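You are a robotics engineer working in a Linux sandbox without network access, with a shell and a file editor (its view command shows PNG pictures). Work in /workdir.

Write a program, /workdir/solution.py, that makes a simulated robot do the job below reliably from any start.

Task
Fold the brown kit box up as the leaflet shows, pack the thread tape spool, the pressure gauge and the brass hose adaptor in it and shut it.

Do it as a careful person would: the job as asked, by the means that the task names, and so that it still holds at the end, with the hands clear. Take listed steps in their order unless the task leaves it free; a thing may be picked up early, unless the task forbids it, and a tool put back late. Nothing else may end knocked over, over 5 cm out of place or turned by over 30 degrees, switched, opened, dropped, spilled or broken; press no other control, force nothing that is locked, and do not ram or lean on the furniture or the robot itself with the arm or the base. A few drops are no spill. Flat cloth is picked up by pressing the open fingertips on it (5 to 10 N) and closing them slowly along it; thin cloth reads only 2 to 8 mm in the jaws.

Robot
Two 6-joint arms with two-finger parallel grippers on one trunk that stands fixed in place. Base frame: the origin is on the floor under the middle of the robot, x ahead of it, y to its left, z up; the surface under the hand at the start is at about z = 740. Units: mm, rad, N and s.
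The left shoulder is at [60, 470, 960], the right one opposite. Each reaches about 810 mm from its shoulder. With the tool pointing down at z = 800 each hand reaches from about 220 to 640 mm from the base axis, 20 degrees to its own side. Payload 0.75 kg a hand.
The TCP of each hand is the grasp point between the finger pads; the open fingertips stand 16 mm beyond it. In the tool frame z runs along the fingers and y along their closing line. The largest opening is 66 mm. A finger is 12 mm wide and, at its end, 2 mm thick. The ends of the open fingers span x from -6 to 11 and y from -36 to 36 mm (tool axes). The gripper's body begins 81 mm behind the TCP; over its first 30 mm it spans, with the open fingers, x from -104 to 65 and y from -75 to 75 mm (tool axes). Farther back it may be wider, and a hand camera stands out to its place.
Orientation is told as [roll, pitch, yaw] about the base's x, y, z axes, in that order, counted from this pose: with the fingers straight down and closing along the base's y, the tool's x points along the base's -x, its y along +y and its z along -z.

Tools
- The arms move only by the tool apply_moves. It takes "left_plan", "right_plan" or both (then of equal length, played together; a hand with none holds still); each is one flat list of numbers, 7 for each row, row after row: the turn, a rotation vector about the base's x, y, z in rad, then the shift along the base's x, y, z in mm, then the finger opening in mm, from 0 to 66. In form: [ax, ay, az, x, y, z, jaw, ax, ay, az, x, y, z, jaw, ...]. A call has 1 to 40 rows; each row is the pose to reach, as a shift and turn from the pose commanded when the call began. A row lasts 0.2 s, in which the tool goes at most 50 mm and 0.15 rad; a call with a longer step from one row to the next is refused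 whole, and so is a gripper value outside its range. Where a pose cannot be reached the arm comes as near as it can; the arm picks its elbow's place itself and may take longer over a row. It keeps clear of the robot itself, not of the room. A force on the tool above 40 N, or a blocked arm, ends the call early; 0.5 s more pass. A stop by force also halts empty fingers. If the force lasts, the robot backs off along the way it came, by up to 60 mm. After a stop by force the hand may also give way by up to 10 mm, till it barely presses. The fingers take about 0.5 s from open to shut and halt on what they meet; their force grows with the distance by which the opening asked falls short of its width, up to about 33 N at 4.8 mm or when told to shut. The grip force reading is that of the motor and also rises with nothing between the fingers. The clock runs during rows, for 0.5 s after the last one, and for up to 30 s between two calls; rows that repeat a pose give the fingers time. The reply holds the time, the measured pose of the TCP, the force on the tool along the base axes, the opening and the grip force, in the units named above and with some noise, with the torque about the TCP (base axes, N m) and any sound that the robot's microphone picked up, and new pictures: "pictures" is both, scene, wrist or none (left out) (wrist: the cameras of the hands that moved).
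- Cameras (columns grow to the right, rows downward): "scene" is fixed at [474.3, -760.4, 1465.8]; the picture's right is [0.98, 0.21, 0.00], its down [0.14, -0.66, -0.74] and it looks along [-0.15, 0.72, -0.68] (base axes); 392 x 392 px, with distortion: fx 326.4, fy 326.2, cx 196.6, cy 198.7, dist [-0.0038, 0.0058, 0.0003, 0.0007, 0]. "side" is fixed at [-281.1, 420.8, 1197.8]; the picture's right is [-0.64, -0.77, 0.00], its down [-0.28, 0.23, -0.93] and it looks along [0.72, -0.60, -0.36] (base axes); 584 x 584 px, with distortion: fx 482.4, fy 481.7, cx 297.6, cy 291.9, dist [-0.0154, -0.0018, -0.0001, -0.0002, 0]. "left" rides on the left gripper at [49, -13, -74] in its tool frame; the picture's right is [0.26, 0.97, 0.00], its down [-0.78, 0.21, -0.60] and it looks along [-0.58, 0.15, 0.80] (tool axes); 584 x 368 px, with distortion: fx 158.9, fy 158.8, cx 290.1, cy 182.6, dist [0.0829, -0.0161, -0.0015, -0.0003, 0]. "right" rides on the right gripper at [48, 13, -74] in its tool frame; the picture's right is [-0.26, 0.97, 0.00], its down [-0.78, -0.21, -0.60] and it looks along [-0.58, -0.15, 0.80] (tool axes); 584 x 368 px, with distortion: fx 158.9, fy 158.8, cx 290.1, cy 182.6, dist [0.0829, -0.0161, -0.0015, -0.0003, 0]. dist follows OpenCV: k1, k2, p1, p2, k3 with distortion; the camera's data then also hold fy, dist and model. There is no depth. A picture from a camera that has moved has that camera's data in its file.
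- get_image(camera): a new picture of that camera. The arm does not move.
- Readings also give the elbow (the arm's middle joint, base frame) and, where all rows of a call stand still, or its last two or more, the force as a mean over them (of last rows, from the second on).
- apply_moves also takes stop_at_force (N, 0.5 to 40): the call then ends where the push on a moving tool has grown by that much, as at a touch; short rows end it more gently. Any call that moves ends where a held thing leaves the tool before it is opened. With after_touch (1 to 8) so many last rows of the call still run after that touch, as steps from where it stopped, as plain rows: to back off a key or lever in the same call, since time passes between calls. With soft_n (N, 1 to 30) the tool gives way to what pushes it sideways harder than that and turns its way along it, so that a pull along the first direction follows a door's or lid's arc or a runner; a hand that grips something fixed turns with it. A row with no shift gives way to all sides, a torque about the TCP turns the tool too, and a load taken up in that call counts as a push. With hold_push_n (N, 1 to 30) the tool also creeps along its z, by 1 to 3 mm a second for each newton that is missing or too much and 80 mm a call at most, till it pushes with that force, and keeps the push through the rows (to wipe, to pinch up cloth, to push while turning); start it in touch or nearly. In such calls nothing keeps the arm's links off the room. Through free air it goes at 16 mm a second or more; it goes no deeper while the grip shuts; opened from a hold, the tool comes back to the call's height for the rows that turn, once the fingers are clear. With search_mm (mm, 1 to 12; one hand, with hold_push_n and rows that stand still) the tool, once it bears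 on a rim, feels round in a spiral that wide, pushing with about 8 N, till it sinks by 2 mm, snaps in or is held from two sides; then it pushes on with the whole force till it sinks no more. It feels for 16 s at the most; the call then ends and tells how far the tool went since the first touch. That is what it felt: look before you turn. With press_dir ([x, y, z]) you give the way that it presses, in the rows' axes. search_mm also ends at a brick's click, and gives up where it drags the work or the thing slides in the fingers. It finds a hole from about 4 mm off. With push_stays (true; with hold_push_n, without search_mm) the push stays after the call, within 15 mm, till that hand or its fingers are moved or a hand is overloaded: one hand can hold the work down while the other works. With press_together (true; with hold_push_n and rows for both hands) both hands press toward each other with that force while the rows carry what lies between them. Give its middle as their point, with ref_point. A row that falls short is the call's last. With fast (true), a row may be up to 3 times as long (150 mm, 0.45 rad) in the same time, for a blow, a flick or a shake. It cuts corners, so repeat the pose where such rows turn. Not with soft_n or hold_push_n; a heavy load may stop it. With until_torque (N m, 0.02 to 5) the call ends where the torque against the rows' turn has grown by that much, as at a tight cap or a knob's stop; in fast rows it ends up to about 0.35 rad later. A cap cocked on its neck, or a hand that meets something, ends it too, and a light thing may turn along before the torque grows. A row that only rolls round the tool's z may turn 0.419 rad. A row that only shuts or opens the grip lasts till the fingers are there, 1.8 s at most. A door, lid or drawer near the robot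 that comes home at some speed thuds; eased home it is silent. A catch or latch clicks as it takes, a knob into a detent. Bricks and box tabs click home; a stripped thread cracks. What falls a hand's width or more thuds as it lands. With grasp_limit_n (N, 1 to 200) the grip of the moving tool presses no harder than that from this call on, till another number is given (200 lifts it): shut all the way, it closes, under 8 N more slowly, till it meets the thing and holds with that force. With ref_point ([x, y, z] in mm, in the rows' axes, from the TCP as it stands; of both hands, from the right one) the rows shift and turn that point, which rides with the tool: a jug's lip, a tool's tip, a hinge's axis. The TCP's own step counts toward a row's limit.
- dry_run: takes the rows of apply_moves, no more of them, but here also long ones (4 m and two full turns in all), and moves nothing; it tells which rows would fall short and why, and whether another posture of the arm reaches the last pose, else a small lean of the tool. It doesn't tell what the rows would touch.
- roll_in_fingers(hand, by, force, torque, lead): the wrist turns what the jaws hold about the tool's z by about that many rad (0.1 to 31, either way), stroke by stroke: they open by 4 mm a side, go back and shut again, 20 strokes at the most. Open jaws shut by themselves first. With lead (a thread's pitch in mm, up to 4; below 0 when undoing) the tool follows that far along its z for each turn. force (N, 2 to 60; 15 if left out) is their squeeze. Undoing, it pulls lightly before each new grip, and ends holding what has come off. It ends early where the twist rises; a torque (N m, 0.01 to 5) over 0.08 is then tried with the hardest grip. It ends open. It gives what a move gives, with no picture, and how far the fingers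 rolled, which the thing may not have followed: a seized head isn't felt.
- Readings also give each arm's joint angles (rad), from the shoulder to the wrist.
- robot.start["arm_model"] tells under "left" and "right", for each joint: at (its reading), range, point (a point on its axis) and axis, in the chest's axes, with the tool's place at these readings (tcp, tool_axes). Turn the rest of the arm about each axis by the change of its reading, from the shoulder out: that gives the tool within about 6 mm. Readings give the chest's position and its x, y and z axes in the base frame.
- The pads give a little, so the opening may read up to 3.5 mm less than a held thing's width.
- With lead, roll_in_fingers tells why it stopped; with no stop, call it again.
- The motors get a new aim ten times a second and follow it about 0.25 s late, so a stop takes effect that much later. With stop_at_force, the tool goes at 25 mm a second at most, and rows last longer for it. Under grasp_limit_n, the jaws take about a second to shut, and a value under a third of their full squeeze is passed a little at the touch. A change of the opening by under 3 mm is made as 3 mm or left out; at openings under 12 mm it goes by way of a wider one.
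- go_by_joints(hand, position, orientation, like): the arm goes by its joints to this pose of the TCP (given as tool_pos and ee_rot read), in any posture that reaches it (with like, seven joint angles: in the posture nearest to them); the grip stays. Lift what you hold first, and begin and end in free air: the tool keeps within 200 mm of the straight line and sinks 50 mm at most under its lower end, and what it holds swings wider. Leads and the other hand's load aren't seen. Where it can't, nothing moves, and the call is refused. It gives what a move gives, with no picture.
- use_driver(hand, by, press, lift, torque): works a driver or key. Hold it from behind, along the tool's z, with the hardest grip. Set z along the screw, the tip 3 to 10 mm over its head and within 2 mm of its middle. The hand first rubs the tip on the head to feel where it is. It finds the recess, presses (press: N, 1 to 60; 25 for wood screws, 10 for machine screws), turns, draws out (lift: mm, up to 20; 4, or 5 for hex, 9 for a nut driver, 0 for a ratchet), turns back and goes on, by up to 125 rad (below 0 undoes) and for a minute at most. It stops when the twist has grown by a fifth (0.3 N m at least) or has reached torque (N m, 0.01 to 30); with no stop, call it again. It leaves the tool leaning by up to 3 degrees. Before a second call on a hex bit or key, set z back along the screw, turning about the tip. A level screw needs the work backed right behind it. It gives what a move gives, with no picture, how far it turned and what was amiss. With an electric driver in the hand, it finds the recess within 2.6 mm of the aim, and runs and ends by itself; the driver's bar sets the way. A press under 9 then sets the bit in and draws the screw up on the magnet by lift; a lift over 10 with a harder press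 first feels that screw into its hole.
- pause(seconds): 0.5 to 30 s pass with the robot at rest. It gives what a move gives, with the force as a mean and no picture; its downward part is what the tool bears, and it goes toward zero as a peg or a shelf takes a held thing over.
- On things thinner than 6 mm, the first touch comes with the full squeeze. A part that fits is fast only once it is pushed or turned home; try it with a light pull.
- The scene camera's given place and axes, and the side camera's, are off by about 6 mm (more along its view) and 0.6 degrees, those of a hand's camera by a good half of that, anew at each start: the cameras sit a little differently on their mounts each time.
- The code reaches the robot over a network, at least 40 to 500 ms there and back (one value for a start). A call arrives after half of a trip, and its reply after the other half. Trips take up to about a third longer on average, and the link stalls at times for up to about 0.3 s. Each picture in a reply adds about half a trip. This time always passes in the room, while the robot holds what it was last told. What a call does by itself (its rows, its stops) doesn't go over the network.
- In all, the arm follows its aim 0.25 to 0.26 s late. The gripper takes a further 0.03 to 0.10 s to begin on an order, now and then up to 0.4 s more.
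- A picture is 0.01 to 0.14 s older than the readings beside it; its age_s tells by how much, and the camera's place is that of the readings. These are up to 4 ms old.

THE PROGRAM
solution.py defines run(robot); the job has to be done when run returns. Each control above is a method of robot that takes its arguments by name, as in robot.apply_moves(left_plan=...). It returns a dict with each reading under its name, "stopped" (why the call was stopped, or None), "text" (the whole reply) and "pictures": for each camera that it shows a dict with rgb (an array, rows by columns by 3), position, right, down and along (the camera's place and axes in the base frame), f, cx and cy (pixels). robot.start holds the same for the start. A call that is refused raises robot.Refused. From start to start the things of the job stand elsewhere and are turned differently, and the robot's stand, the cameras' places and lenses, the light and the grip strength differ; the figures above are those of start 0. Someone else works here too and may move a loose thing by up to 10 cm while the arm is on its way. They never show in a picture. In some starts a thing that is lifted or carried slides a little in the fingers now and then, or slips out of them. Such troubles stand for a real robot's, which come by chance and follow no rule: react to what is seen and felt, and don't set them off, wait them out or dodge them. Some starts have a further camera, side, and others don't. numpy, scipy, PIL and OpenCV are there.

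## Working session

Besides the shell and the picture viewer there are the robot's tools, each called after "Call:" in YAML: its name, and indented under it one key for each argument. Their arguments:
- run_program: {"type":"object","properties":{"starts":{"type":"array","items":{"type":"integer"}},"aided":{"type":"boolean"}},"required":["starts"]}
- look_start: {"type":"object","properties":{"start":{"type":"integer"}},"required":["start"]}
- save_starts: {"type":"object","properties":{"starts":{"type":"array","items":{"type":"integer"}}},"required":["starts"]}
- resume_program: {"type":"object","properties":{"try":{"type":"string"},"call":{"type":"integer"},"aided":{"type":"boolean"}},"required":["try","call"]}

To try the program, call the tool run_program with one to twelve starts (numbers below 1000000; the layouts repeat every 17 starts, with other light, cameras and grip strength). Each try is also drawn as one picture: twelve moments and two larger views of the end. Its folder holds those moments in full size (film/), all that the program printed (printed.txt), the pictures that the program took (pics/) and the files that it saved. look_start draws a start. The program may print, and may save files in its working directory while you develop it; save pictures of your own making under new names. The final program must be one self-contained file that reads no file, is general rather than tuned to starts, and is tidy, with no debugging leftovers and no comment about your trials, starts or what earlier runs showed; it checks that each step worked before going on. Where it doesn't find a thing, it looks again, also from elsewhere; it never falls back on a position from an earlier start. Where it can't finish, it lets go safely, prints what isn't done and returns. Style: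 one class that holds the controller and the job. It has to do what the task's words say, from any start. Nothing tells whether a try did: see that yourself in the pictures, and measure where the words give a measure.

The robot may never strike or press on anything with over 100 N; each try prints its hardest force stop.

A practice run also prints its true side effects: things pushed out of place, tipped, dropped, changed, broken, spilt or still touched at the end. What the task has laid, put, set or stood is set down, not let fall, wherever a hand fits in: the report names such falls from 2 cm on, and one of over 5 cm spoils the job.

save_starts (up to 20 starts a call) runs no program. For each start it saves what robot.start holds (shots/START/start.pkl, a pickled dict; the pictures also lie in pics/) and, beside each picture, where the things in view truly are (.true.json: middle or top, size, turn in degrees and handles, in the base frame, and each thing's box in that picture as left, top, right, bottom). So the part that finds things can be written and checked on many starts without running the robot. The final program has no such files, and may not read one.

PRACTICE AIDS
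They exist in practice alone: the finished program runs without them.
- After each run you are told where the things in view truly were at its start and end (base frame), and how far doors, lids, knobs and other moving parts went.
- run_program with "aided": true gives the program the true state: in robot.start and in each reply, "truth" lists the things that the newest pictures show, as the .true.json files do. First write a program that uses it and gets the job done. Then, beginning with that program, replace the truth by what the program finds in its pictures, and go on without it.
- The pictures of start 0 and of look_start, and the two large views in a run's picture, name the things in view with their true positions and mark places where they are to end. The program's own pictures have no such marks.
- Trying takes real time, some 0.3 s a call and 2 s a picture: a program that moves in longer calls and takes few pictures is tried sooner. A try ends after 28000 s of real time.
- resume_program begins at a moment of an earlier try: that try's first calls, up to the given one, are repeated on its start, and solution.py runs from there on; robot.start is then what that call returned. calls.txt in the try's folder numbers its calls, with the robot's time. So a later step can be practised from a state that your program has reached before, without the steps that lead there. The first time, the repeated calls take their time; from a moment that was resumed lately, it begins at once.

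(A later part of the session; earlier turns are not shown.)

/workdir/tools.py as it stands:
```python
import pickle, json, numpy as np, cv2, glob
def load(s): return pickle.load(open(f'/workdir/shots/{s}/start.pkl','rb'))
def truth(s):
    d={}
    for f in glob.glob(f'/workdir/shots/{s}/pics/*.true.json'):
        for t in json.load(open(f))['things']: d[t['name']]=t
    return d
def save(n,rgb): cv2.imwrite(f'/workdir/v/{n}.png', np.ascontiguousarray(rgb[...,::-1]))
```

View /workdir/v/a.png

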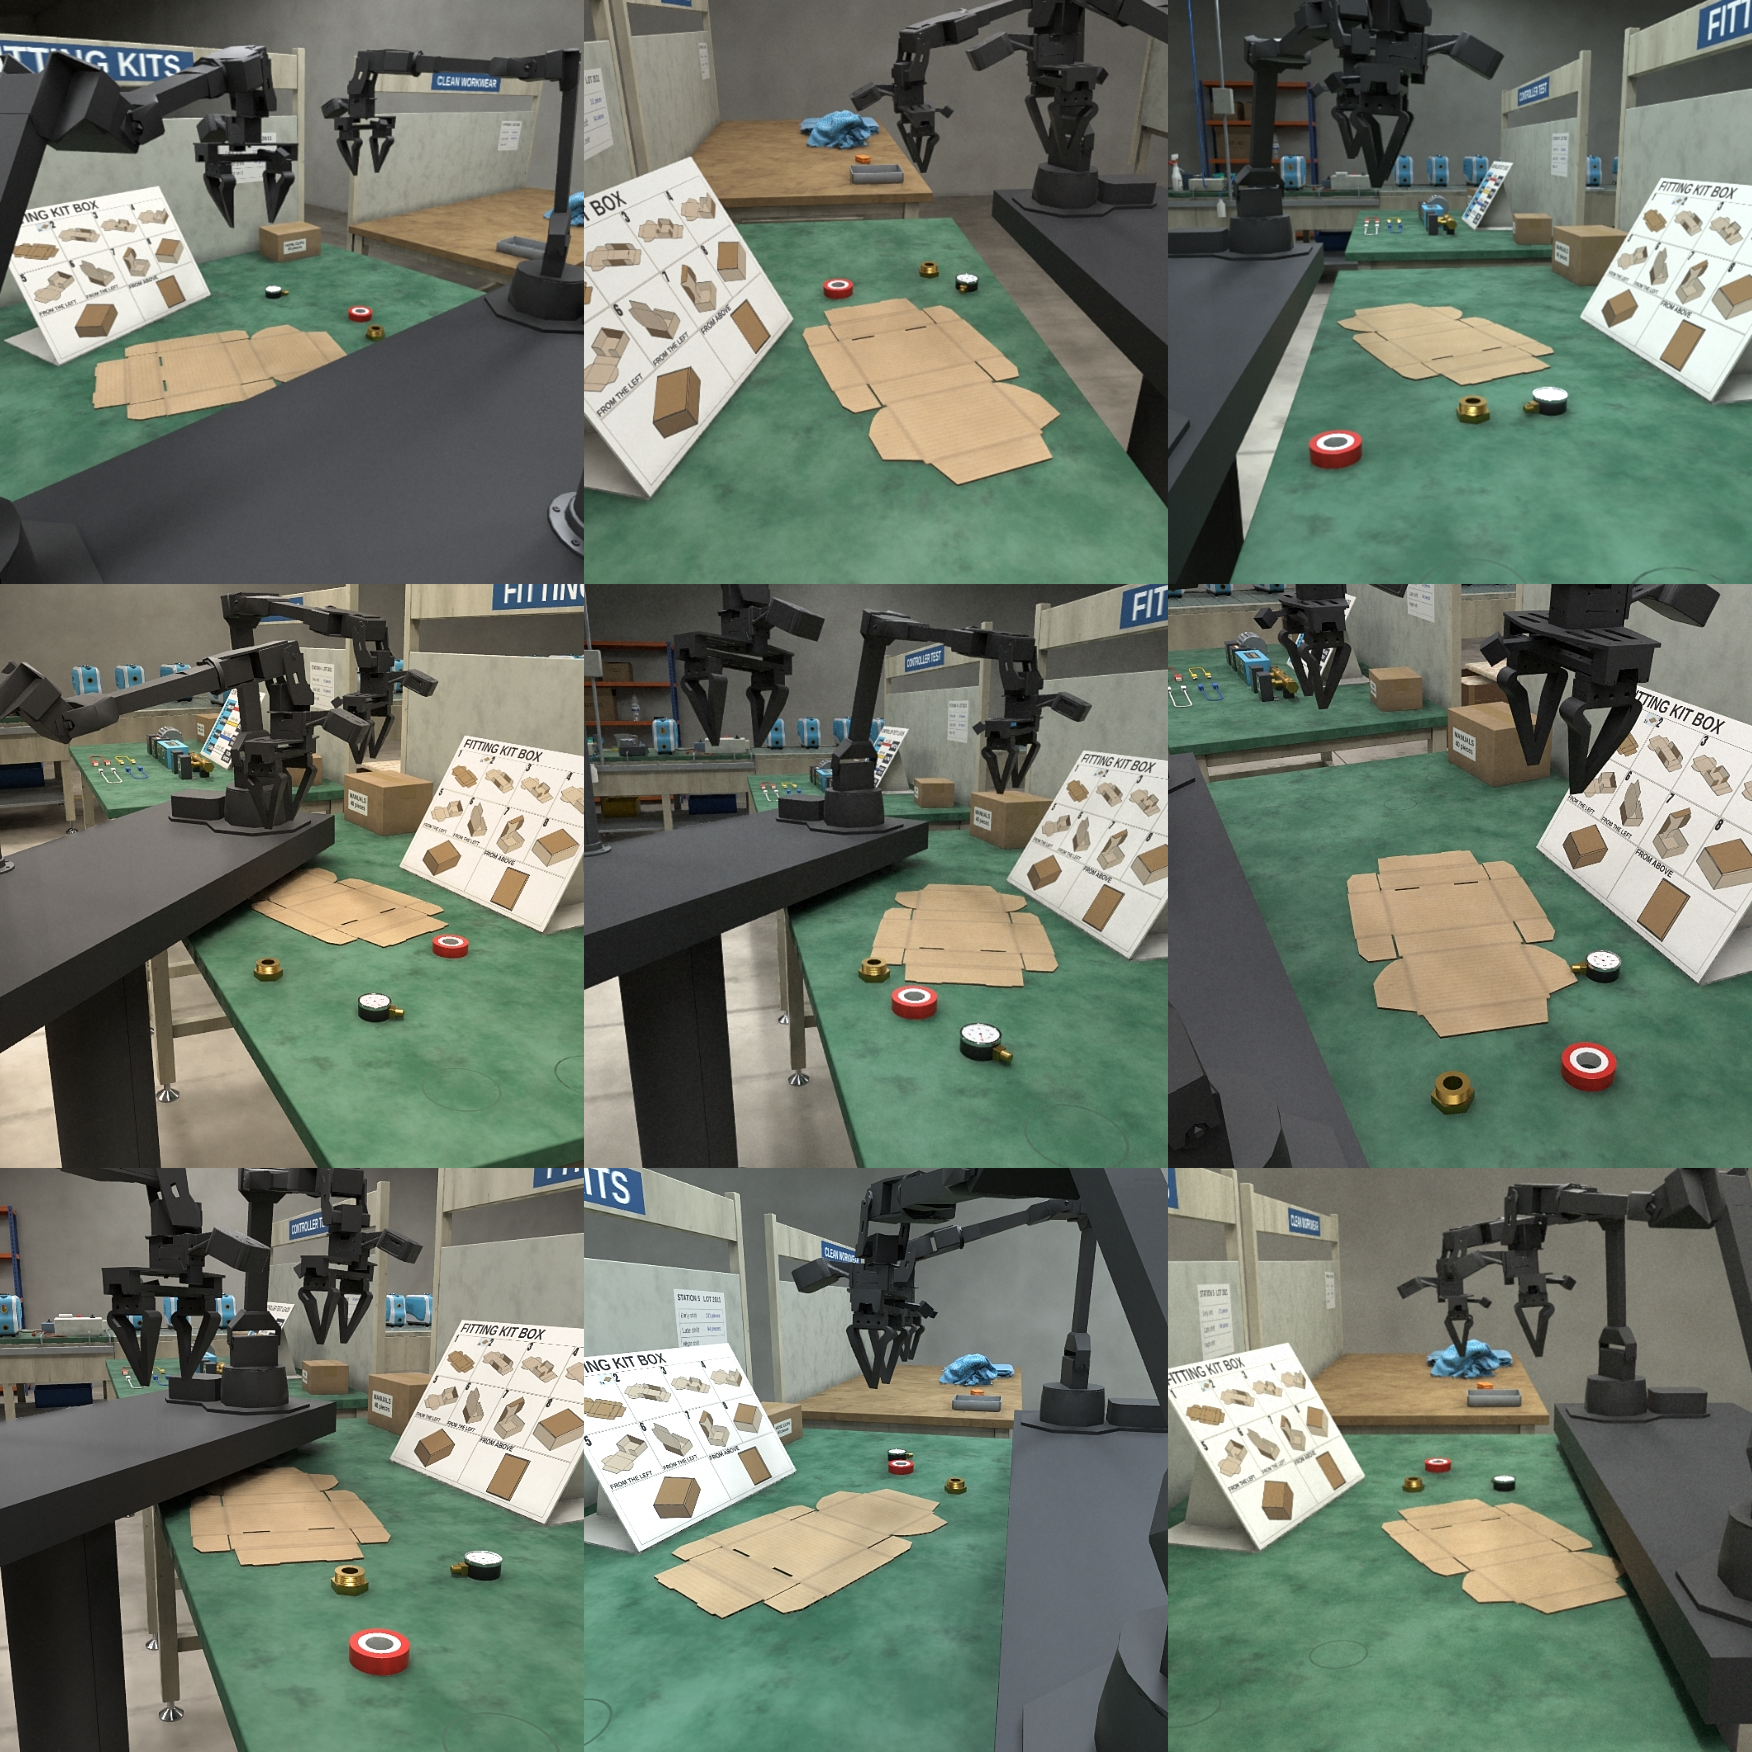

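View /workdir/v/b.png

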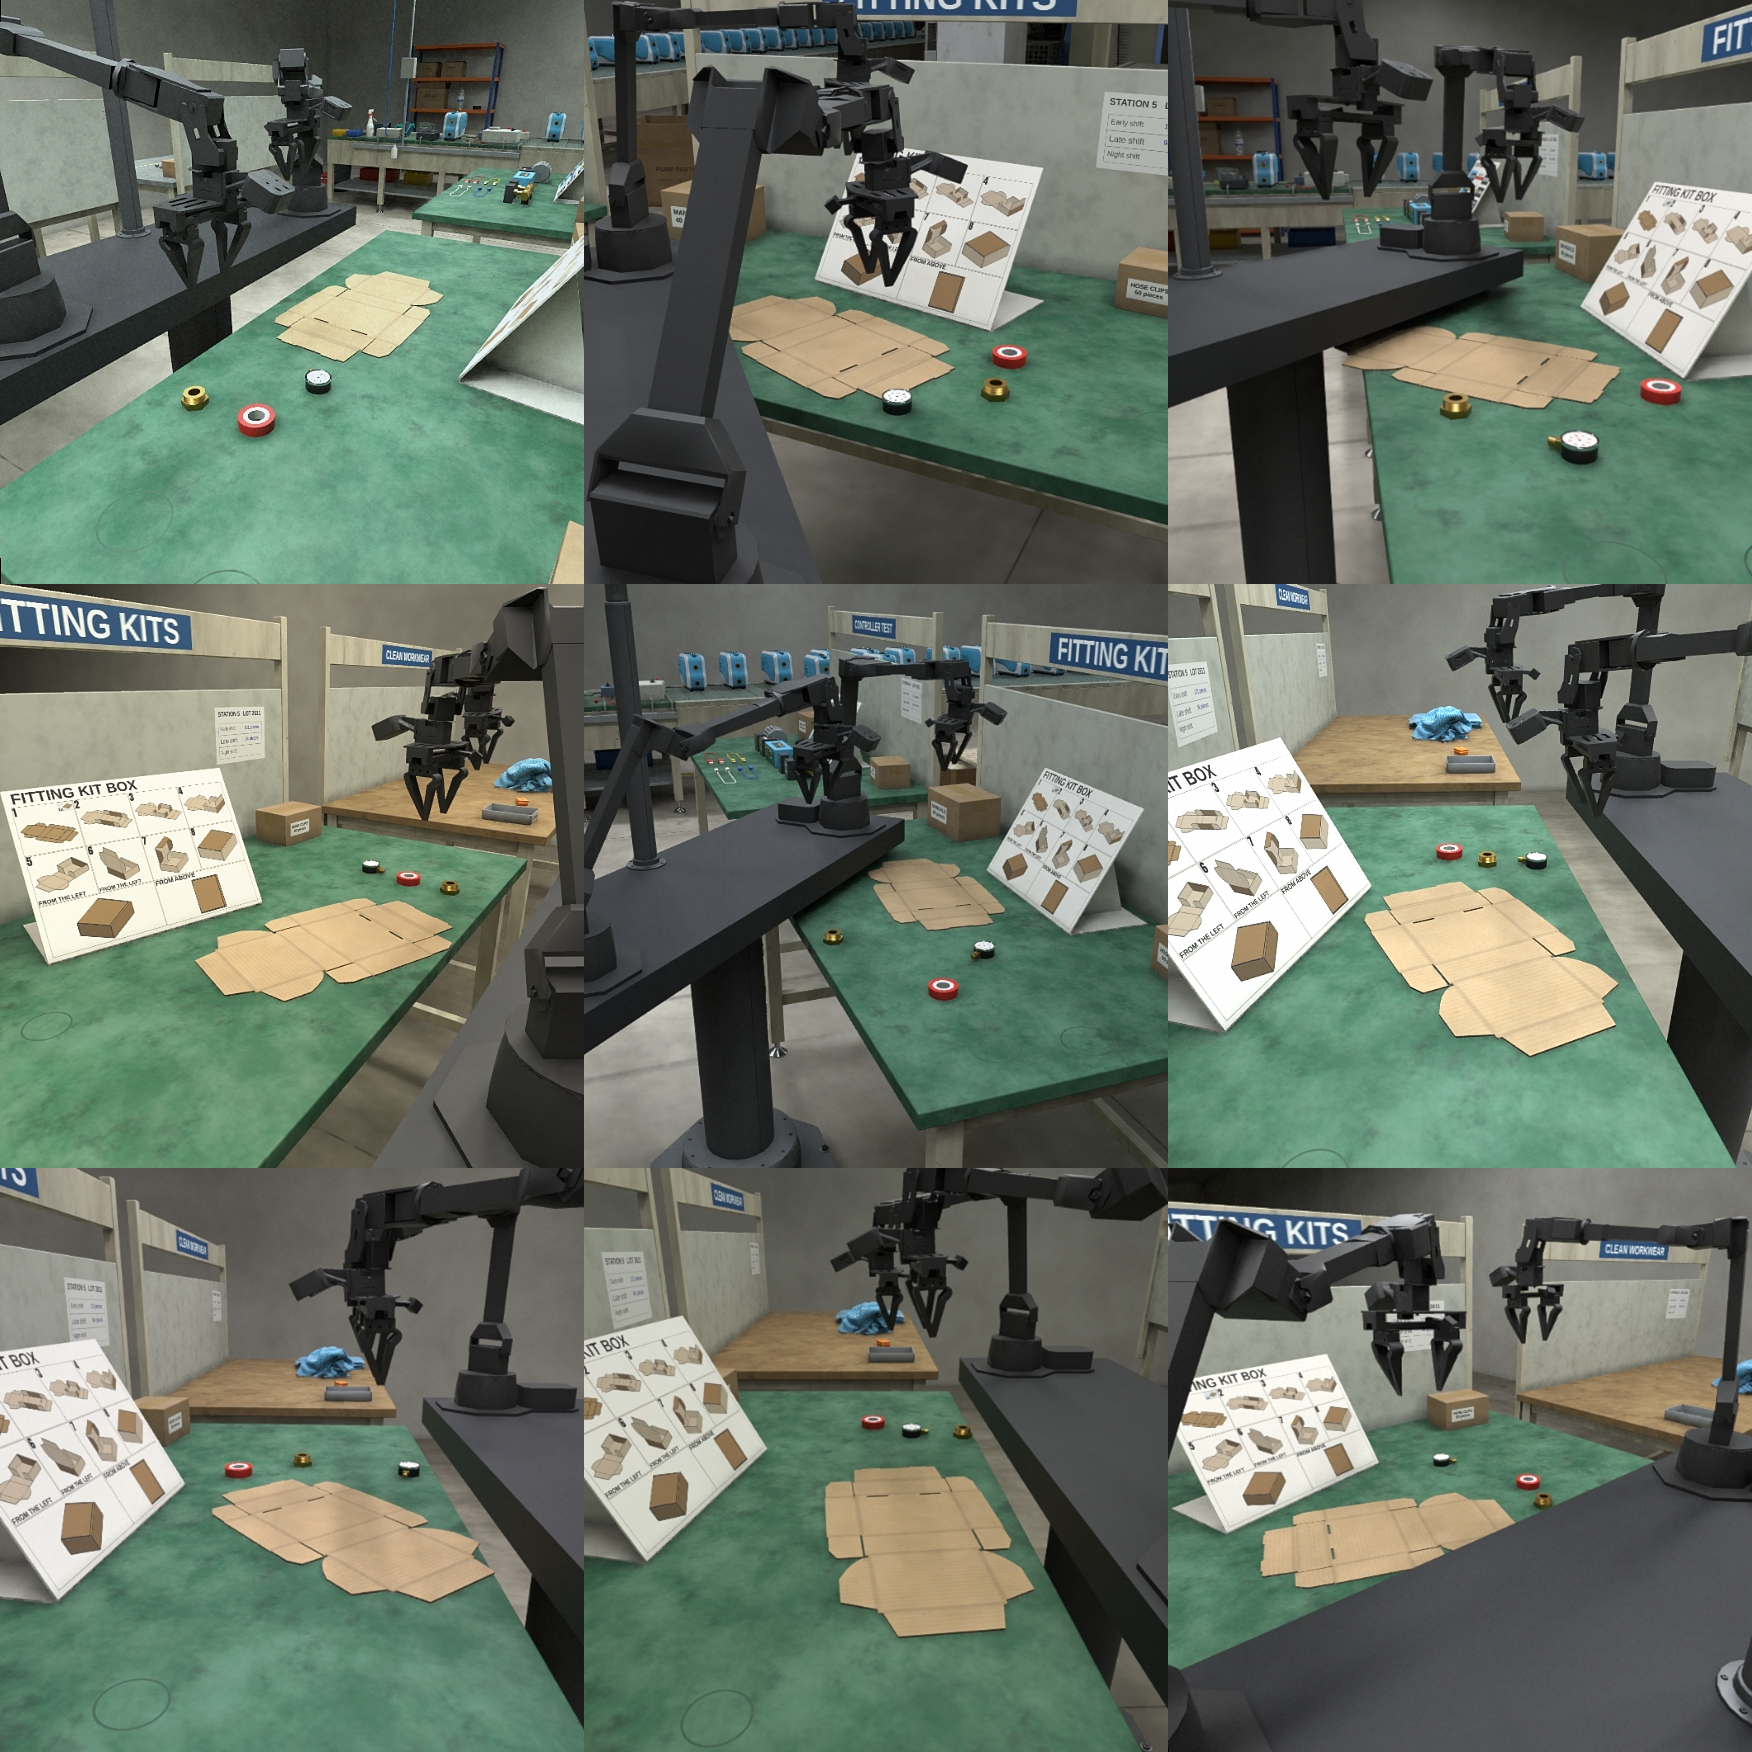

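```bash
cd /workdir; cat > geo.py <<'E'
from tools import *
acc={}
for s in range(17):
    t=truth(s); b=t['brown kit box']; c=np.array(b['centre']); 
    # refine yaw
    a=np.radians(b['yaw'])
    R=np.array([[np.cos(a),np.sin(a),0],[-np.sin(a),np.cos(a),0],[0,0,1]])
    for n,v in t.items():
        if n.startswith('brown'):
            for k in ('centre','pivot','top'):
                if k in v: acc.setdefault((n,k),[]).append(R@(np.array(v[k])-c))
            if 'handles' in v: acc.setdefault((n,'handle'),[]).append(R@(np.array(v['handles'][0])-c))
            if 'axis' in v: acc.setdefault((n,'axis'),[]).append(R@(np.array(v['axis'])))
            if 'shut_open' in v: acc.setdefault((n,'so'),[]).append(np.array(v['shut_open']+[v['now']]))
for k in sorted(acc): print(k,len(acc[k]),np.mean(acc[k],0).round(1),np.std(acc[k],0).round(1))
E
python3 geo.py; python3 -c "
from tools import *
im=load(12)['pictures']['side']['rgb'][170:400,0:280]
save('a',cv2.resize(im,None,fx=5,fy=5,interpolation=cv2.INTER_CUBIC))
"
```

```text
('brown kit box', 'centre') 17 [0. 0. 0.] [0. 0. 0.]
('brown kit box back wall', 'axis') 17 [ 1. -0.  0.] [0. 0. 0.]
('brown kit box back wall', 'centre') 17 [ 0.  92.3  0. ] [0.7 0.4 0. ]
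('brown kit box back wall', 'pivot') 17 [ 0.  66.6  0. ] [0.5 0.3 0. ]
('brown kit box back wall', 'so') 17 [90.  0.  0.] [0. 0. 0.]
('brown kit box front wall', 'axis') 17 [-1.  0.  0.] [0. 0. 0.]
('brown kit box front wall', 'centre') 17 [ -0.2 -92.3   0. ] [0.7 0.3 0. ]
('brown kit box front wall', 'pivot') 17 [  0.1 -66.6   0. ] [0.6 0.3 0. ]
('brown kit box front wall', 'so') 17 [90.  0.  0.] [0. 0. 0.]
('brown kit box inner wall', 'axis') 13 [-1.  0.  0.] [0. 0. 0.]
('brown kit box inner wall', 'centre') 13 [  -0.4 -149.6    0. ] [1.  0.4 0. ]
('brown kit box inner wall', 'handle') 13 [-1.000e-01 -1.666e+02  0.000e+00] [1.  0.4 0. ]
('brown kit box inner wall', 'pivot') 13 [  -0.2 -124.4    0. ] [1.  0.3 0. ]
('brown kit box inner wall', 'so') 13 [90.  0.  0.] [0. 0. 0.]
('brown kit box inside', 'top') 17 [-0.1  1.7  2. ] [0.4 0.5 0. ]
('brown kit box left back ear', 'axis') 14 [ 1. -0.  0.] [0. 0. 0.]
('brown kit box left back ear', 'centre') 14 [-107.2   91.8    0. ] [0.7 0.8 0. ]
('brown kit box left back ear', 'handle') 14 [-97.  113.7   0. ] [0.7 0.7 0. ]
('brown kit box left back ear', 'pivot') 14 [-107.8   63.3    0. ] [0.6 0.8 0. ]
('brown kit box left back ear', 'so') 14 [90.  0.  0.] [0. 0. 0.]
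('brown kit box left front ear', 'axis') 12 [-1.  0.  0.] [0. 0. 0.]
('brown kit box left front ear', 'centre') 12 [-107.   -92.5    0. ] [0.6 0.6 0. ]
('brown kit box left front ear', 'handle') 12 [ -96.8 -115.1    0. ] [0.9 0.5 0. ]
('brown kit box left front ear', 'pivot') 12 [-107.7  -63.     0. ] [0.6 0.8 0. ]
('brown kit box left front ear', 'so') 12 [90.  0.  0.] [0. 0. 0.]
('brown kit box left lid wing', 'axis') 10 [-0.  1.  0.] [0. 0. 0.]
('brown kit box left lid wing', 'centre') 10 [-96.1 182.    0. ] [1.2 0.5 0. ]
('brown kit box left lid wing', 'handle') 10 [-112.1  194.2    0. ] [1.2 0.7 0. ]
('brown kit box left lid wing', 'pivot') 10 [-77.  179.2   0. ] [1.  0.3 0. ]
('brown kit box left lid wing', 'so') 10 [90.  0.  0.] [0. 0. 0.]
('brown kit box left side', 'axis') 14 [0. 1. 0.] [0. 0. 0.]
('brown kit box left side', 'centre') 14 [-107.2    0.2    0. ] [0.5 0.7 0. ]
('brown kit box left side', 'pivot') 14 [-81.6   0.1   0. ] [0.4 0.6 0. ]
('brown kit box left side', 'so') 14 [90.  0.  0.] [0. 0. 0.]
('brown kit box lid', 'axis') 14 [ 1. -0.  0.] [0. 0. 0.]
('brown kit box lid', 'centre') 14 [  0.  179.3   0. ] [1.1 0.3 0. ]
('brown kit box lid', 'pivot') 14 [  0.  117.7   0. ] [0.7 0.3 0. ]
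('brown kit box lid', 'so') 14 [90.  0.  0.] [0. 0. 0.]
('brown kit box lid flap', 'axis') 8 [1. 0. 0.] [0. 0. 0.]
('brown kit box lid flap', 'centre') 8 [ -0.4 261.6   0. ] [1.5 0.3 0. ]
('brown kit box lid flap', 'handle') 8 [ -0.5 275.7   0. ] [1.5 0.3 0. ]
('brown kit box lid flap', 'pivot') 8 [-2.000e-01  2.406e+02  0.000e+00] [1.3 0.4 0. ]
('brown kit box lid flap', 'so') 8 [90.  0.  0.] [0. 0. 0.]
('brown kit box right back ear', 'axis') 15 [ 1. -0.  0.] [0. 0. 0.]
('brown kit box right back ear', 'centre') 15 [107.   91.8   0. ] [0.6 0.7 0. ]
('brown kit box right back ear', 'handle') 15 [102.7 113.7   0. ] [0.6 0.8 0. ]
('brown kit box right back ear', 'pivot') 15 [107.9  63.3   0. ] [0.6 0.6 0. ]
('brown kit box right back ear', 'so') 15 [90.  0.  0.] [0. 0. 0.]
('brown kit box right front ear', 'axis') 12 [-1.  0.  0.] [0. 0. 0.]
('brown kit box right front ear', 'centre') 12 [107.  -92.5   0. ] [0.6 0.7 0. ]
('brown kit box right front ear', 'handle') 12 [ 102.6 -115.3    0. ] [0.7 0.7 0. ]
('brown kit box right front ear', 'pivot') 12 [107.6 -63.5   0. ] [0.6 0.8 0. ]
('brown kit box right front ear', 'so') 12 [90.  0.  0.] [0. 0. 0.]
('brown kit box right lid wing', 'axis') 8 [-0. -1.  0.] [0. 0. 0.]
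('brown kit box right lid wing', 'centre') 8 [ 96.5 181.9   0. ] [1.  0.6 0. ]
('brown kit box right lid wing', 'handle') 8 [112.5 194.    0. ] [1.  0.4 0. ]
('brown kit box right lid wing', 'pivot') 8 [ 77.5 179.1   0. ] [0.9 0.5 0. ]
('brown kit box right lid wing', 'so') 8 [90.  0.  0.] [0. 0. 0.]
('brown kit box right side', 'axis') 14 [-0. -1.  0.] [0. 0. 0.]
('brown kit box right side', 'centre') 14 [ 1.072e+02 -1.000e-01  0.000e+00] [0.5 0.6 0. ]
('brown kit box right side', 'pivot') 14 [81.5 -0.2  0. ] [0.4 0.7 0. ]
('brown kit box right side', 'so') 14 [90.  0.  0.] [0. 0. 0.]
('brown kit box wall top', 'axis') 15 [-1.  0.  0.] [0. 0. 0.]
('brown kit box wall top', 'centre') 15 [  -0.2 -121.2    0. ] [0.9 0.4 0. ]
('brown kit box wall top', 'pivot') 15 [   0.  -117.5    0. ] [0.7 0.3 0. ]
('brown kit box wall top', 'so') 15 [90.  0.  0.] [0. 0. 0.]
```

View /workdir/v/a.png

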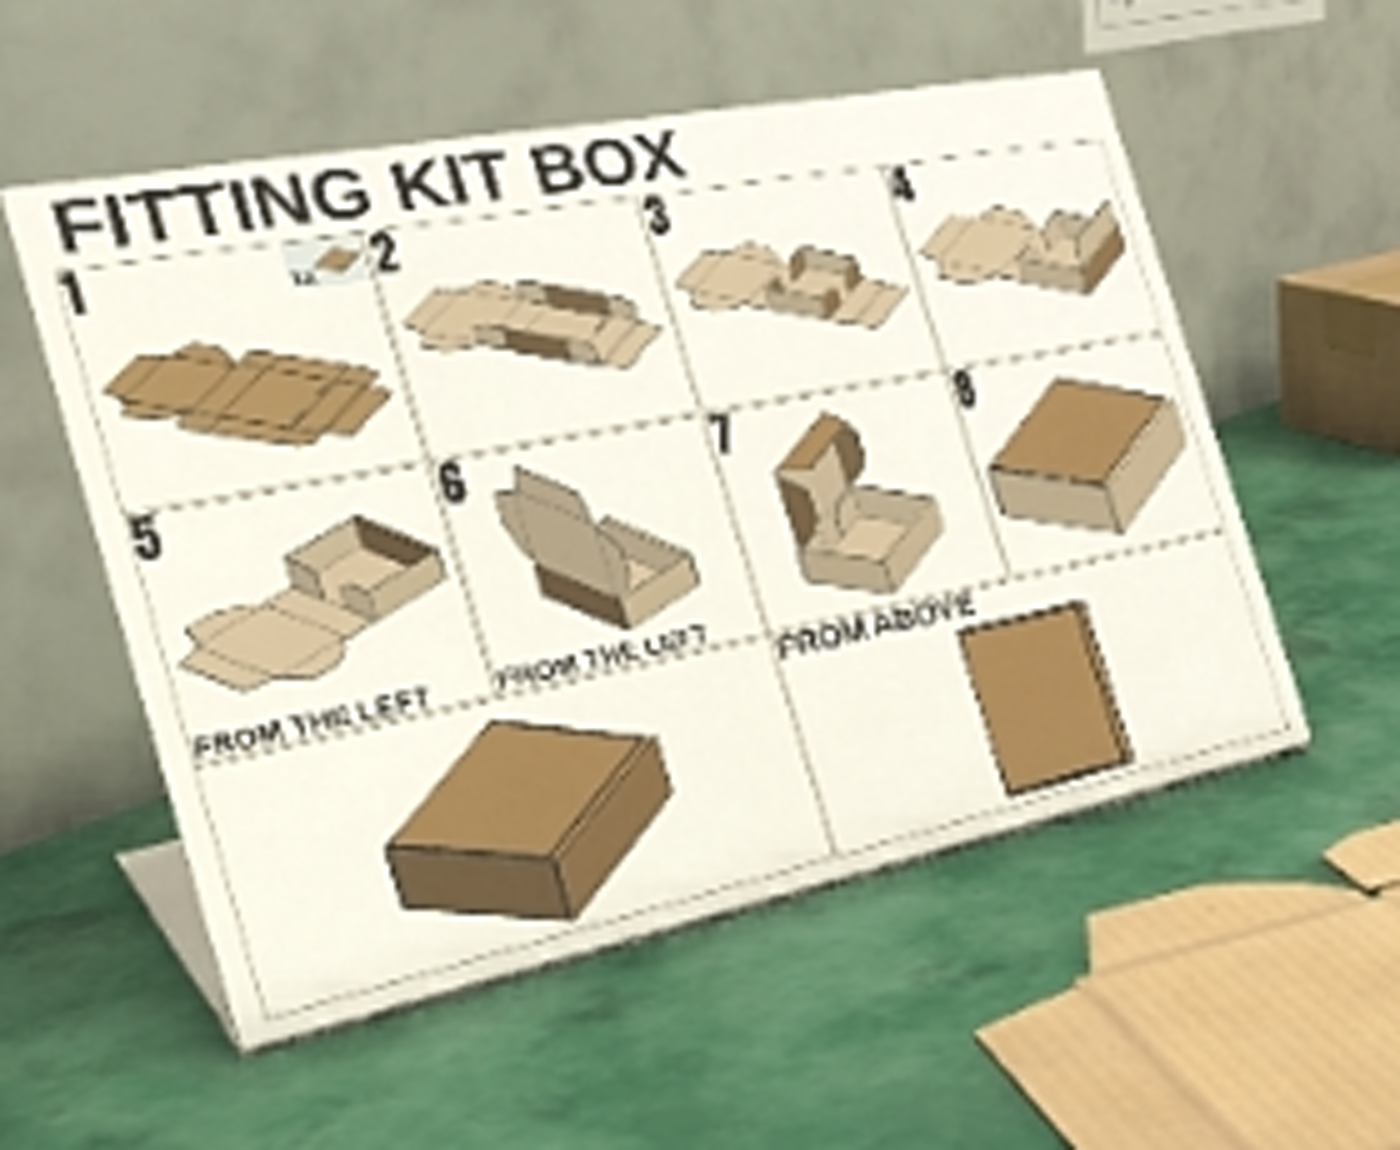

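```bash
cd /workdir; cat >> tools.py <<'E'
def project(p, P):
    P=np.asarray(P,float); R=np.array([p['right'],p['down'],p['along']])
    q=(P-np.asarray(p['position']))@R.T
    z=np.maximum(q[...,2],1e-3); x=q[...,0]/z; y=q[...,1]/z
    k1,k2,p1,p2,k3=p['dist']; r2=x*x+y*y
    bad=(q[...,2]<1)|(r2>5)
    g=1+k1*r2+k2*r2*r2
    u=(x*g+2*p1*x*y+p2*(r2+2*x*x))*p['f']+p['cx']; v=(y*g+p1*(r2+2*y*y)+2*p2*x*y)*p['fy']+p['cy']
    u=np.where(bad,-1e3,u); v=np.where(bad,-1e3,v)
    return np.stack([u,v],-1)
def top(p,z=742,x0=0,x1=900,y0=-600,y1=700,res=2.5):
    xs=np.arange(x1,x0,-res); ys=np.arange(y1,y0,-res)
    X,Y=np.meshgrid(xs,ys,indexing='ij')
    uv=project(p,np.stack([X,Y,np.full_like(X,z)],-1)).astype(np.float32)
    return cv2.remap(p['rgb'],uv[...,0],uv[...,1],cv2.INTER_LINEAR)
E
python3 -c "
from tools import *
out=[]
for s in range(17):
    st=load(s); a=top(st['pictures']['scene'],res=3); b=top(st['pictures']['side'],res=3)
    ga=(a.astype(int).max(2)-a.min(2)); gb=(b.astype(int).max(2)-b.min(2))
    im=np.where((cv2.blur(ga.astype(np.float32),(5,5))+8>cv2.blur(gb.astype(np.float32),(5,5)))[...,None],a,b).copy()
    f=lambda x,y:(int((700-y)/3),int((900-x)/3))
    for sy in (470,-470): cv2.circle(im,f(60,sy),200,(255,255,0),1); cv2.circle(im,f(60,sy),4,(255,255,0),-1)
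    cv2.line(im,f(0,0),f(900,0),(0,0,255),1)
    cv2.putText(im,str(s),(5,20),0,0.7,(255,0,0),2)
    out.append(im)
out+= [np.zeros_like(im)]*3
save('a',np.vstack([np.hstack(out[i*4:i*4+4]) for i in range(5)]))
"
```

```text
(no output)
```

View /workdir/v/a.png

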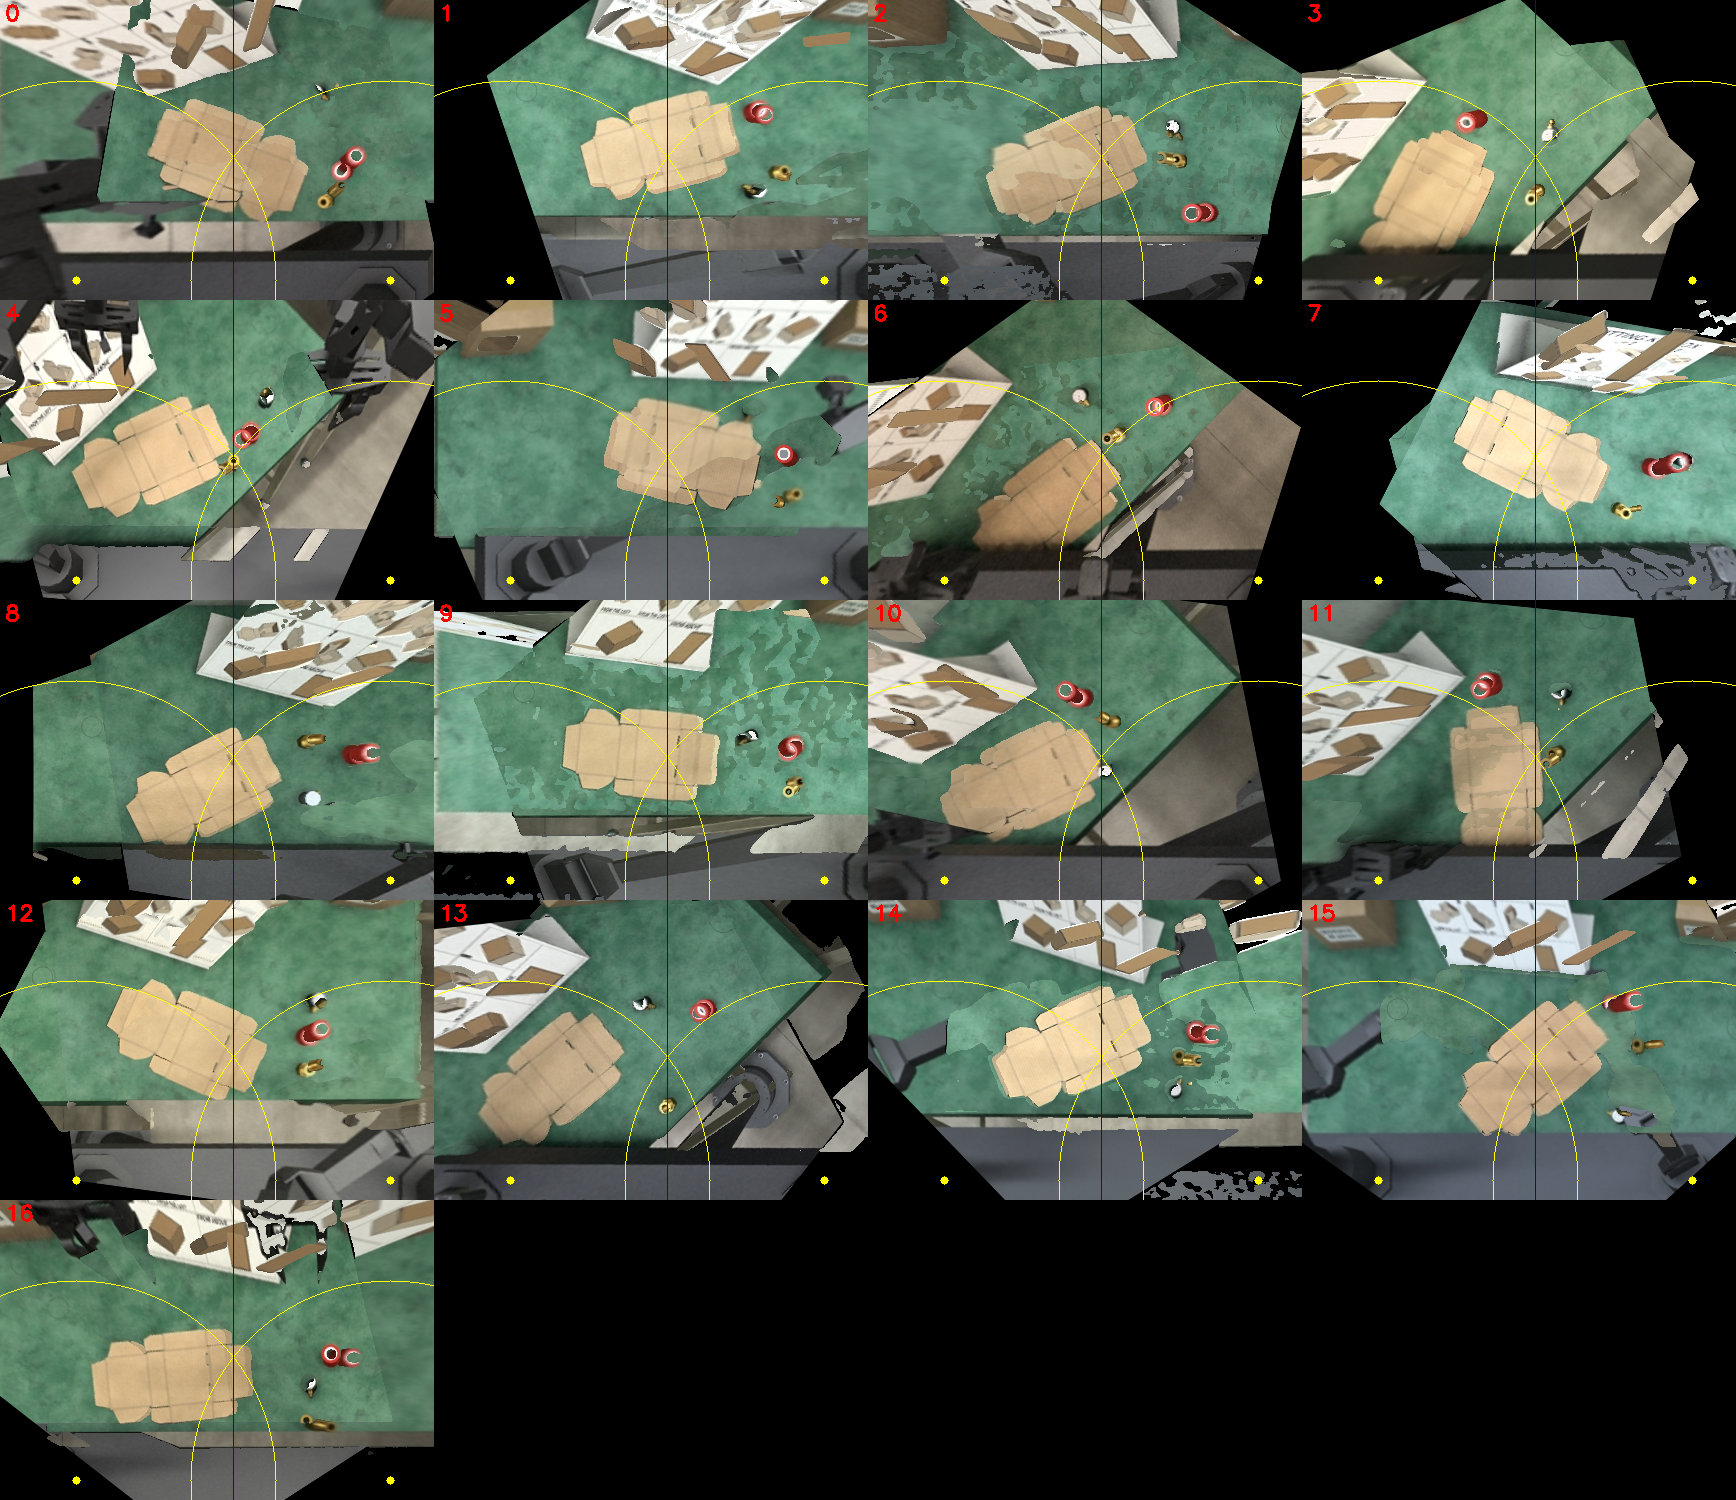

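```bash
cd /workdir; cat > dev.py <<'E'
import numpy as np, pickle, time
from scipy.spatial.transform import Rotation as Rot
D=np.diag([-1.,1.,-1.])
def rpy(r): return Rot.from_euler('xyz',r).as_matrix()@D
def rv(v): return Rot.from_rotvec(v).as_matrix()
def lg(R): return Rot.from_matrix(R).as_rotvec()
def Rz(d): return rv([0,0,np.radians(d)])
def frame(z,x):
    z=np.array(z,float); z/=np.linalg.norm(z); x=np.array(x,float); x-=z*(x@z); x/=np.linalg.norm(x)
    return np.column_stack([x,np.cross(z,x),z])
np.set_printoptions(precision=1,suppress=True,linewidth=200)
class Dev:
    def __init__(s,robot):
        s.r=robot; s.last=robot.start; s.log=[robot.start]; s.n=0
        s.cmd={h:s.pose(h) for h in ('left','right')}
        s.jaw={h:min(66.,max(0,s.last[h+'_opening'])) for h in ('left','right')}
    def pose(s,h): return rpy(s.last[h+'_ee_rot']),np.array(s.last[h+'_tool_pos'],float)
    def rec(s,o):
        s.n+=1; s.last={**s.last,**o}; o=dict(o); o['cmd']={h:(c[0].copy(),c[1].copy()) for h,c in s.cmd.items()}; s.log.append(o); return o
    def path(s,ways,step=25,rstep=0.1,hold=0,**kw):
        """ways: hand -> list of (R,p,jaw) in commanded space"""
        n=max(len(w) for w in ways.values()); rows={h:[] for h in ways}; cur={h:(*s.cmd[h],s.jaw[h]) for h in ways}
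        for i in range(n):
            nx={}
            for h,w in ways.items():
                R,p,j=w[min(i,len(w)-1)]
                nx[h]=(cur[h][0] if R is None else R,cur[h][1] if p is None else np.array(p,float),cur[h][2] if j is None else j)
            k=max(1,*[int(np.ceil(max(np.linalg.norm(nx[h][1]-cur[h][1])/step,np.linalg.norm(lg(nx[h][0]@cur[h][0].T))/rstep))) for h in ways])
            for h in ways:
                w=lg(nx[h][0]@cur[h][0].T)
                for t in np.arange(1,k+1)/k: rows[h].append((rv(w*t)@cur[h][0],cur[h][1]+(nx[h][1]-cur[h][1])*t,nx[h][2]))
            cur=nx
        for h in ways: rows[h]+=[rows[h][-1]]*hold
        N=len(next(iter(rows.values())))
        for a in range(0,N,40):
            args={h+'_plan':[float(v) for R,p,j in rows[h][a:a+40] for v in (*lg(R@s.cmd[h][0].T),*(p-s.cmd[h][1]),j)] for h in ways}
            k2=dict(kw)
            if a+40<N: k2.pop('pictures',None)
            o=s.r.apply_moves(**args,**k2)
            for h in ways: R,p,j=rows[h][a:a+40][-1]; s.cmd[h]=(R,p); s.jaw[h]=j
            o=s.rec(o)
            if o['stopped']:
                print('  stopped:',o['stopped'])
                for h in ways: s.cmd[h]=s.pose(h)
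                break
        return o
    def go(s,h,R=None,p=None,jaw=None,**kw): return s.path({h:[(R,p,jaw)]},**kw)
    def by(s,h,d,**kw): return s.go(h,None,s.cmd[h][1]+np.array(d),**kw)
    def settle(s,h,R,p,n=2,**kw):
        for i in range(n):
            Rm,pm=s.pose(h)
            s.go(h,R@Rm.T@s.cmd[h][0],s.cmd[h][1]+p-pm,**kw)
    def look(s,c): return s.rec(s.r.get_image(camera=c))
    def show(s,h,tag=''):
        R,p=s.pose(h); print(f"[{s.n}] {tag} {h} t={s.last['time_s']} p",p,'err',p-s.cmd[h][1],np.degrees(lg(R@s.cmd[h][0].T)),'F',s.last[h+'_force'],'jaw',s.last[h+'_opening'],s.last[h+'_finger_force'])
    def things(s): return {t['name'].replace('brown kit box ',''):t for t in s.last.get('truth',[])}
    def angles(s,tag=''):
        t=s.things(); b=t.get('brown kit box',{})
        print(f'[{s.n}]',tag,b.get('centre'),b.get('yaw'),b.get('tilt'),{k:v['now'] for k,v in sorted(t.items()) if 'now' in v and abs(v['now'])>0.9})
    def dump(s): pickle.dump(s.log,open('log.pkl','wb'))
E
cat > solution.py <<'E'
import sys,os; sys.path.insert(0,'/workdir')
from dev import *
def run(robot):
    print(os.getcwd(), [a for a in dir(robot) if a[0]!='_'])
    d=Dev(robot); t0=time.time()
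    print(type(robot.start['truth']))
    try:
        d.go('right',D,[330,-350,950]); d.show('right')
        for yaw,p in [(-50,[380,60,900]),(-50,[380,60,820]),(0,[400,100,850]),(-90,[330,200,850]),(-90,[400,200,830]),(-130,[400,160,830])]:
            o=d.go('left',Rz(yaw)@D,p,pictures='wrist'); d.show('left')
        print(o['text']); print(o.keys())
        d.go('left',Rz(-50)@D,[330,350,950],0)
        for yaw,p in [(50,[380,-60,900]),(50,[380,-60,820]),(0,[400,-60,850]),(90,[330,-100,850]),(90,[400,-100,830]),(130,[400,-60,830])]:
            o=d.go('right',Rz(yaw)@D,p,0,pictures='wrist'); d.show('right')
        d.go('right',Rz(50)@D,[400,-60,790]); d.show('right')
        for i in range(4): d.settle('right',Rz(50)@D,np.array([400,-60,790]),1); d.show('right','settle')
        o=d.by('right',[0,0,-45],stop_at_force=5,pictures='both'); d.show('right','touch'); print(o['text'])
        for i in range(6): d.by('right',[0,0,-2],hold=2); d.show('right','press')
        d.look('right'); d.look('side'); d.look('scene')
        d.by('right',[0,0,50]); d.show('right')
    finally: d.dump(); print('real',time.time()-t0)
E
```

```text
(no output)
```

Call:
run_program:
  starts: [9]
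  aided: true

```text
start 9: the program ran to its end; ended at 56 s after 30 calls; force stops 0; side effects: none; picture: runs/002_start9/film.png
truly, at the start (base frame, mm): brown kit box middle [432.0, 16.0, 741.0], turned -5.0 degrees; thread tape spool middle [454.0, -380.0, 749.0], turned 156.0 degrees; brown kit box inside top [432.0, 17.0, 743.0], turned -5.0 degrees; pressure gauge middle [481.0, -247.0, 750.0], turned -133.0 degrees; brass hose adaptor middle [342.0, -387.0, 751.0], turned -171.0 degrees; brown kit box left side middle [325.0, 26.0, 741.0], turned to -0.0 degrees (shut 90.0, open 0.0); brown kit box left front ear middle [317.0, -66.0, 741.0], turned to -0.0 degrees (shut 90.0, open 0.0); brown kit box left back ear middle [334.0, 117.0, 741.0], turned to 0.0 degrees (shut 90.0, open 0.0); brown kit box front wall middle [423.0, -76.0, 741.0], turned to -0.0 degrees (shut 90.0, open 0.0); brown kit box inner wall middle [418.0, -133.0, 741.0], turned to -0.0 degrees (shut 90.0, open 0.0); brown kit box back wall middle [441.0, 108.0, 741.0], turned to -0.0 degrees (shut 90.0, open 0.0); brown kit box wall top middle [421.0, -105.0, 741.0], turned to -0.0 degrees (shut 90.0, open 0.0); brown kit box left lid wing middle [354.0, 206.0, 741.0], turned to 0.0 degrees (shut 90.0, open 0.0); brown kit box lid middle [449.0, 194.0, 741.0], turned to -0.0 degrees (shut 90.0, open 0.0); brown kit box right side middle [539.0, 6.0, 741.0], turned to -0.0 degrees (shut 90.0, open 0.0); brown kit box right front ear middle [530.0, -86.0, 741.0], turned to -0.0 degrees (shut 90.0, open 0.0)
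truly, at the end (base frame, mm): brown kit box middle [433.0, 17.0, 742.0], turned -5.0 degrees; thread tape spool middle [454.0, -380.0, 749.0], turned 156.0 degrees; brown kit box inside top [433.0, 19.0, 743.0], turned -5.0 degrees; pressure gauge middle [481.0, -247.0, 750.0], turned -133.0 degrees; brass hose adaptor middle [342.0, -387.0, 751.0], turned -171.0 degrees; brown kit box front wall middle [425.0, -75.0, 742.0], turned to -0.0 degrees (shut 90.0, open 0.0); brown kit box wall top middle [422.0, -104.0, 742.0], turned to 0.0 degrees (shut 90.0, open 0.0); brown kit box inner wall middle [419.0, -132.0, 742.0], turned to 0.0 degrees (shut 90.0, open 0.0); brown kit box left front ear middle [318.0, -65.0, 742.0], turned to 0.0 degrees (shut 90.0, open 0.0); brown kit box left side middle [326.0, 27.0, 742.0], turned to 0.0 degrees (shut 90.0, open 0.0); brown kit box right front ear middle [531.0, -85.0, 742.0], turned to 0.0 degrees (shut 90.0, open 0.0); brown kit box right side middle [540.0, 7.0, 742.0], turned to 0.0 degrees (shut 90.0, open 0.0); brown kit box back wall middle [442.0, 109.0, 742.0], turned to -0.0 degrees (shut 90.0, open 0.0); brown kit box left back ear middle [335.0, 118.0, 742.0], turned to -0.0 degrees (shut 90.0, open 0.0); brown kit box right back ear middle [548.0, 98.0, 742.0], turned to -0.0 degrees (shut 90.0, open 0.0); brown kit box left lid wing middle [355.0, 207.0, 742.0], turned to 0.0 degrees (shut 90.0, open 0.0)
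truly, parts that move: brown kit box left side turns from 90 (shut) to 0 (open) degrees: -0 at the start, -0 to -0 on the way, 0 at the end; brown kit box left front ear turns from 90 (shut) to 0 (open) degrees: -0 at the start, -0 to -0 on the way, 0 at the end; brown kit box left back ear turns from 90 (shut) to 0 (open) degrees: 0 at the start, 0 to 0 on the way, -0 at the end; brown kit box front wall turns from 90 (shut) to 0 (open) degrees: -0 at the start, -0 to -0 on the way, -0 at the end; brown kit box inner wall turns from 90 (shut) to 0 (open) degrees: -0 at the start, -0 to -0 on the way, 0 at the end; brown kit box back wall turns from 90 (shut) to 0 (open) degrees: -0 at the start, -0 to -0 on the way, -0 at the end; brown kit box wall top turns from 90 (shut) to 0 (open) degrees: -0 at the start, -0 to -0 on the way, 0 at the end; brown kit box left lid wing turns from 90 (shut) to 0 (open) degrees: 0 at the start, 0 to 0 on the way, 0 at the end
 19.6
[16] settle right t=40.0 p [398.7 -62.9 786.9] err [ 0.5 -5.6 -3. ] [0.1 0.5 0. ] F [-4.5, -6.5, 1.7] jaw 0.0 19.5
[17] settle right t=40.9 p [399.4 -60.9 788.8] err [-0.1 -6.5 -4.2] [-0.2  0.5 -0.1] F [-4.8, -7.6, 0.5] jaw 0.0 19.3
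[18] settle right t=41.9 p [400.6 -59.5 790.3] err [ 0.5 -6.  -3.9] [-0.2  0.5 -0.1] F [-6.0, -8.1, 2.0] jaw 0.0 19.3
[19] settle right t=42.8 p [400.6 -59.3 790.3] err [ 1.1 -5.3 -3.6] [-0.2  0.4 -0.2] F [-5.9, -8.1, 2.0] jaw 0.0 19.5
  stopped: stopped in row 2 (right hand): the force on the tool changed by as much as was asked; the commanded pose now lies on the row's line, as far along as the tool got
[20] touch right t=45.5 p [402.4 -56.6 760. ] err [0. 0. 0.] [0. 0. 0.] F [4.4, 5.4, 1.2] jaw 0.0 19.4
time_s: 45.5
left_tool_pos: [327.8, 350.5, 955.9]
left_ee_rot: [-0.035, 0.01, -0.882]
left_force: [-2.4, 0.8, -1.1]
left_ft_torque: [-0.04, -0.07, 0.01]
left_opening: 0.0
left_finger_force: 20.3
left_joint angles: [0.401, -0.134, 0.0, 2.079, 0.028, 1.222, -0.49]
left_elbow: [76.9, 463.1, 1264.9]
right_tool_pos: [402.4, -56.6, 760.0]
right_ee_rot: [-0.002, -0.014, 0.871]
right_force: [4.4, 5.4, 1.2]
right_ft_torque: [-0.13, 0.07, -0.04]
right_opening: 0.0
right_finger_force: 19.4
right_joint angles: [0.88, 0.888, 0.0, 1.18, -0.002, 1.059, 0.007]
right_elbow: [232.0, -261.9, 1103.1]
right joints allow a turn about the tool's z of: [2.967, -2.967]
chest position: [-0.3, -0.1, 960.0]
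chest axes: [[1.0, 0.0, 0.0001], [0.0, 1.0, 0.0], [-0.0001, 0.0, 1.0]]
stopped in row 2 (right hand): the force on the tool changed by as much as was asked; the commanded pose now lies on the row's line, as far along as the tool got
[21] press right t=47.1 p [402.5 -56.5 760. ] err [0.1 0.1 2. ] [ 0.1 -0.1 -0. ] F [4.4, 6.2, 3.6] jaw 0.0 19.2
[22] press right t=48.5 p [402.7 -56.2 760.1] err [0.3 0.4 4.1] [ 0.2 -0.   0. ] F [-4.0, -5.9, 1.6] jaw 0.0 19.3
[23] press right t=49.8 p [402.7 -56.2 760.1] err [0.3 0.4 6.1] [ 0.2 -0.1  0. ] F [-4.5, -5.0, 3.6] jaw 0.0 19.8
[24] press right t=51.2 p [402.8 -56.1 760. ] err [0.4 0.5 8. ] [ 0.2 -0.1  0. ] F [-5.1, -7.0, 5.7] jaw 0.0 19.4
[25] press right t=52.5 p [402.9 -56.3 760.1] err [ 0.5  0.3 10.1] [ 0.2 -0.1  0. ] F [-6.2, -7.0, 8.1] jaw 0.0 19.3
[26] press right t=53.9 p [403.2 -55.9 760. ] err [ 0.8  0.7 12. ] [ 0.2 -0.2 -0. ] F [-7.2, -8.3, 10.1] jaw 0.0 19.2
[30]  right t=56.3 p [398.9 -61.3 784.8] err [ -3.5  -4.7 -13.2] [-1.2  1.  -0. ] F [-0.1, 0.1, -4.4] jaw 0.0 19.7
real 65.30125856399536
```

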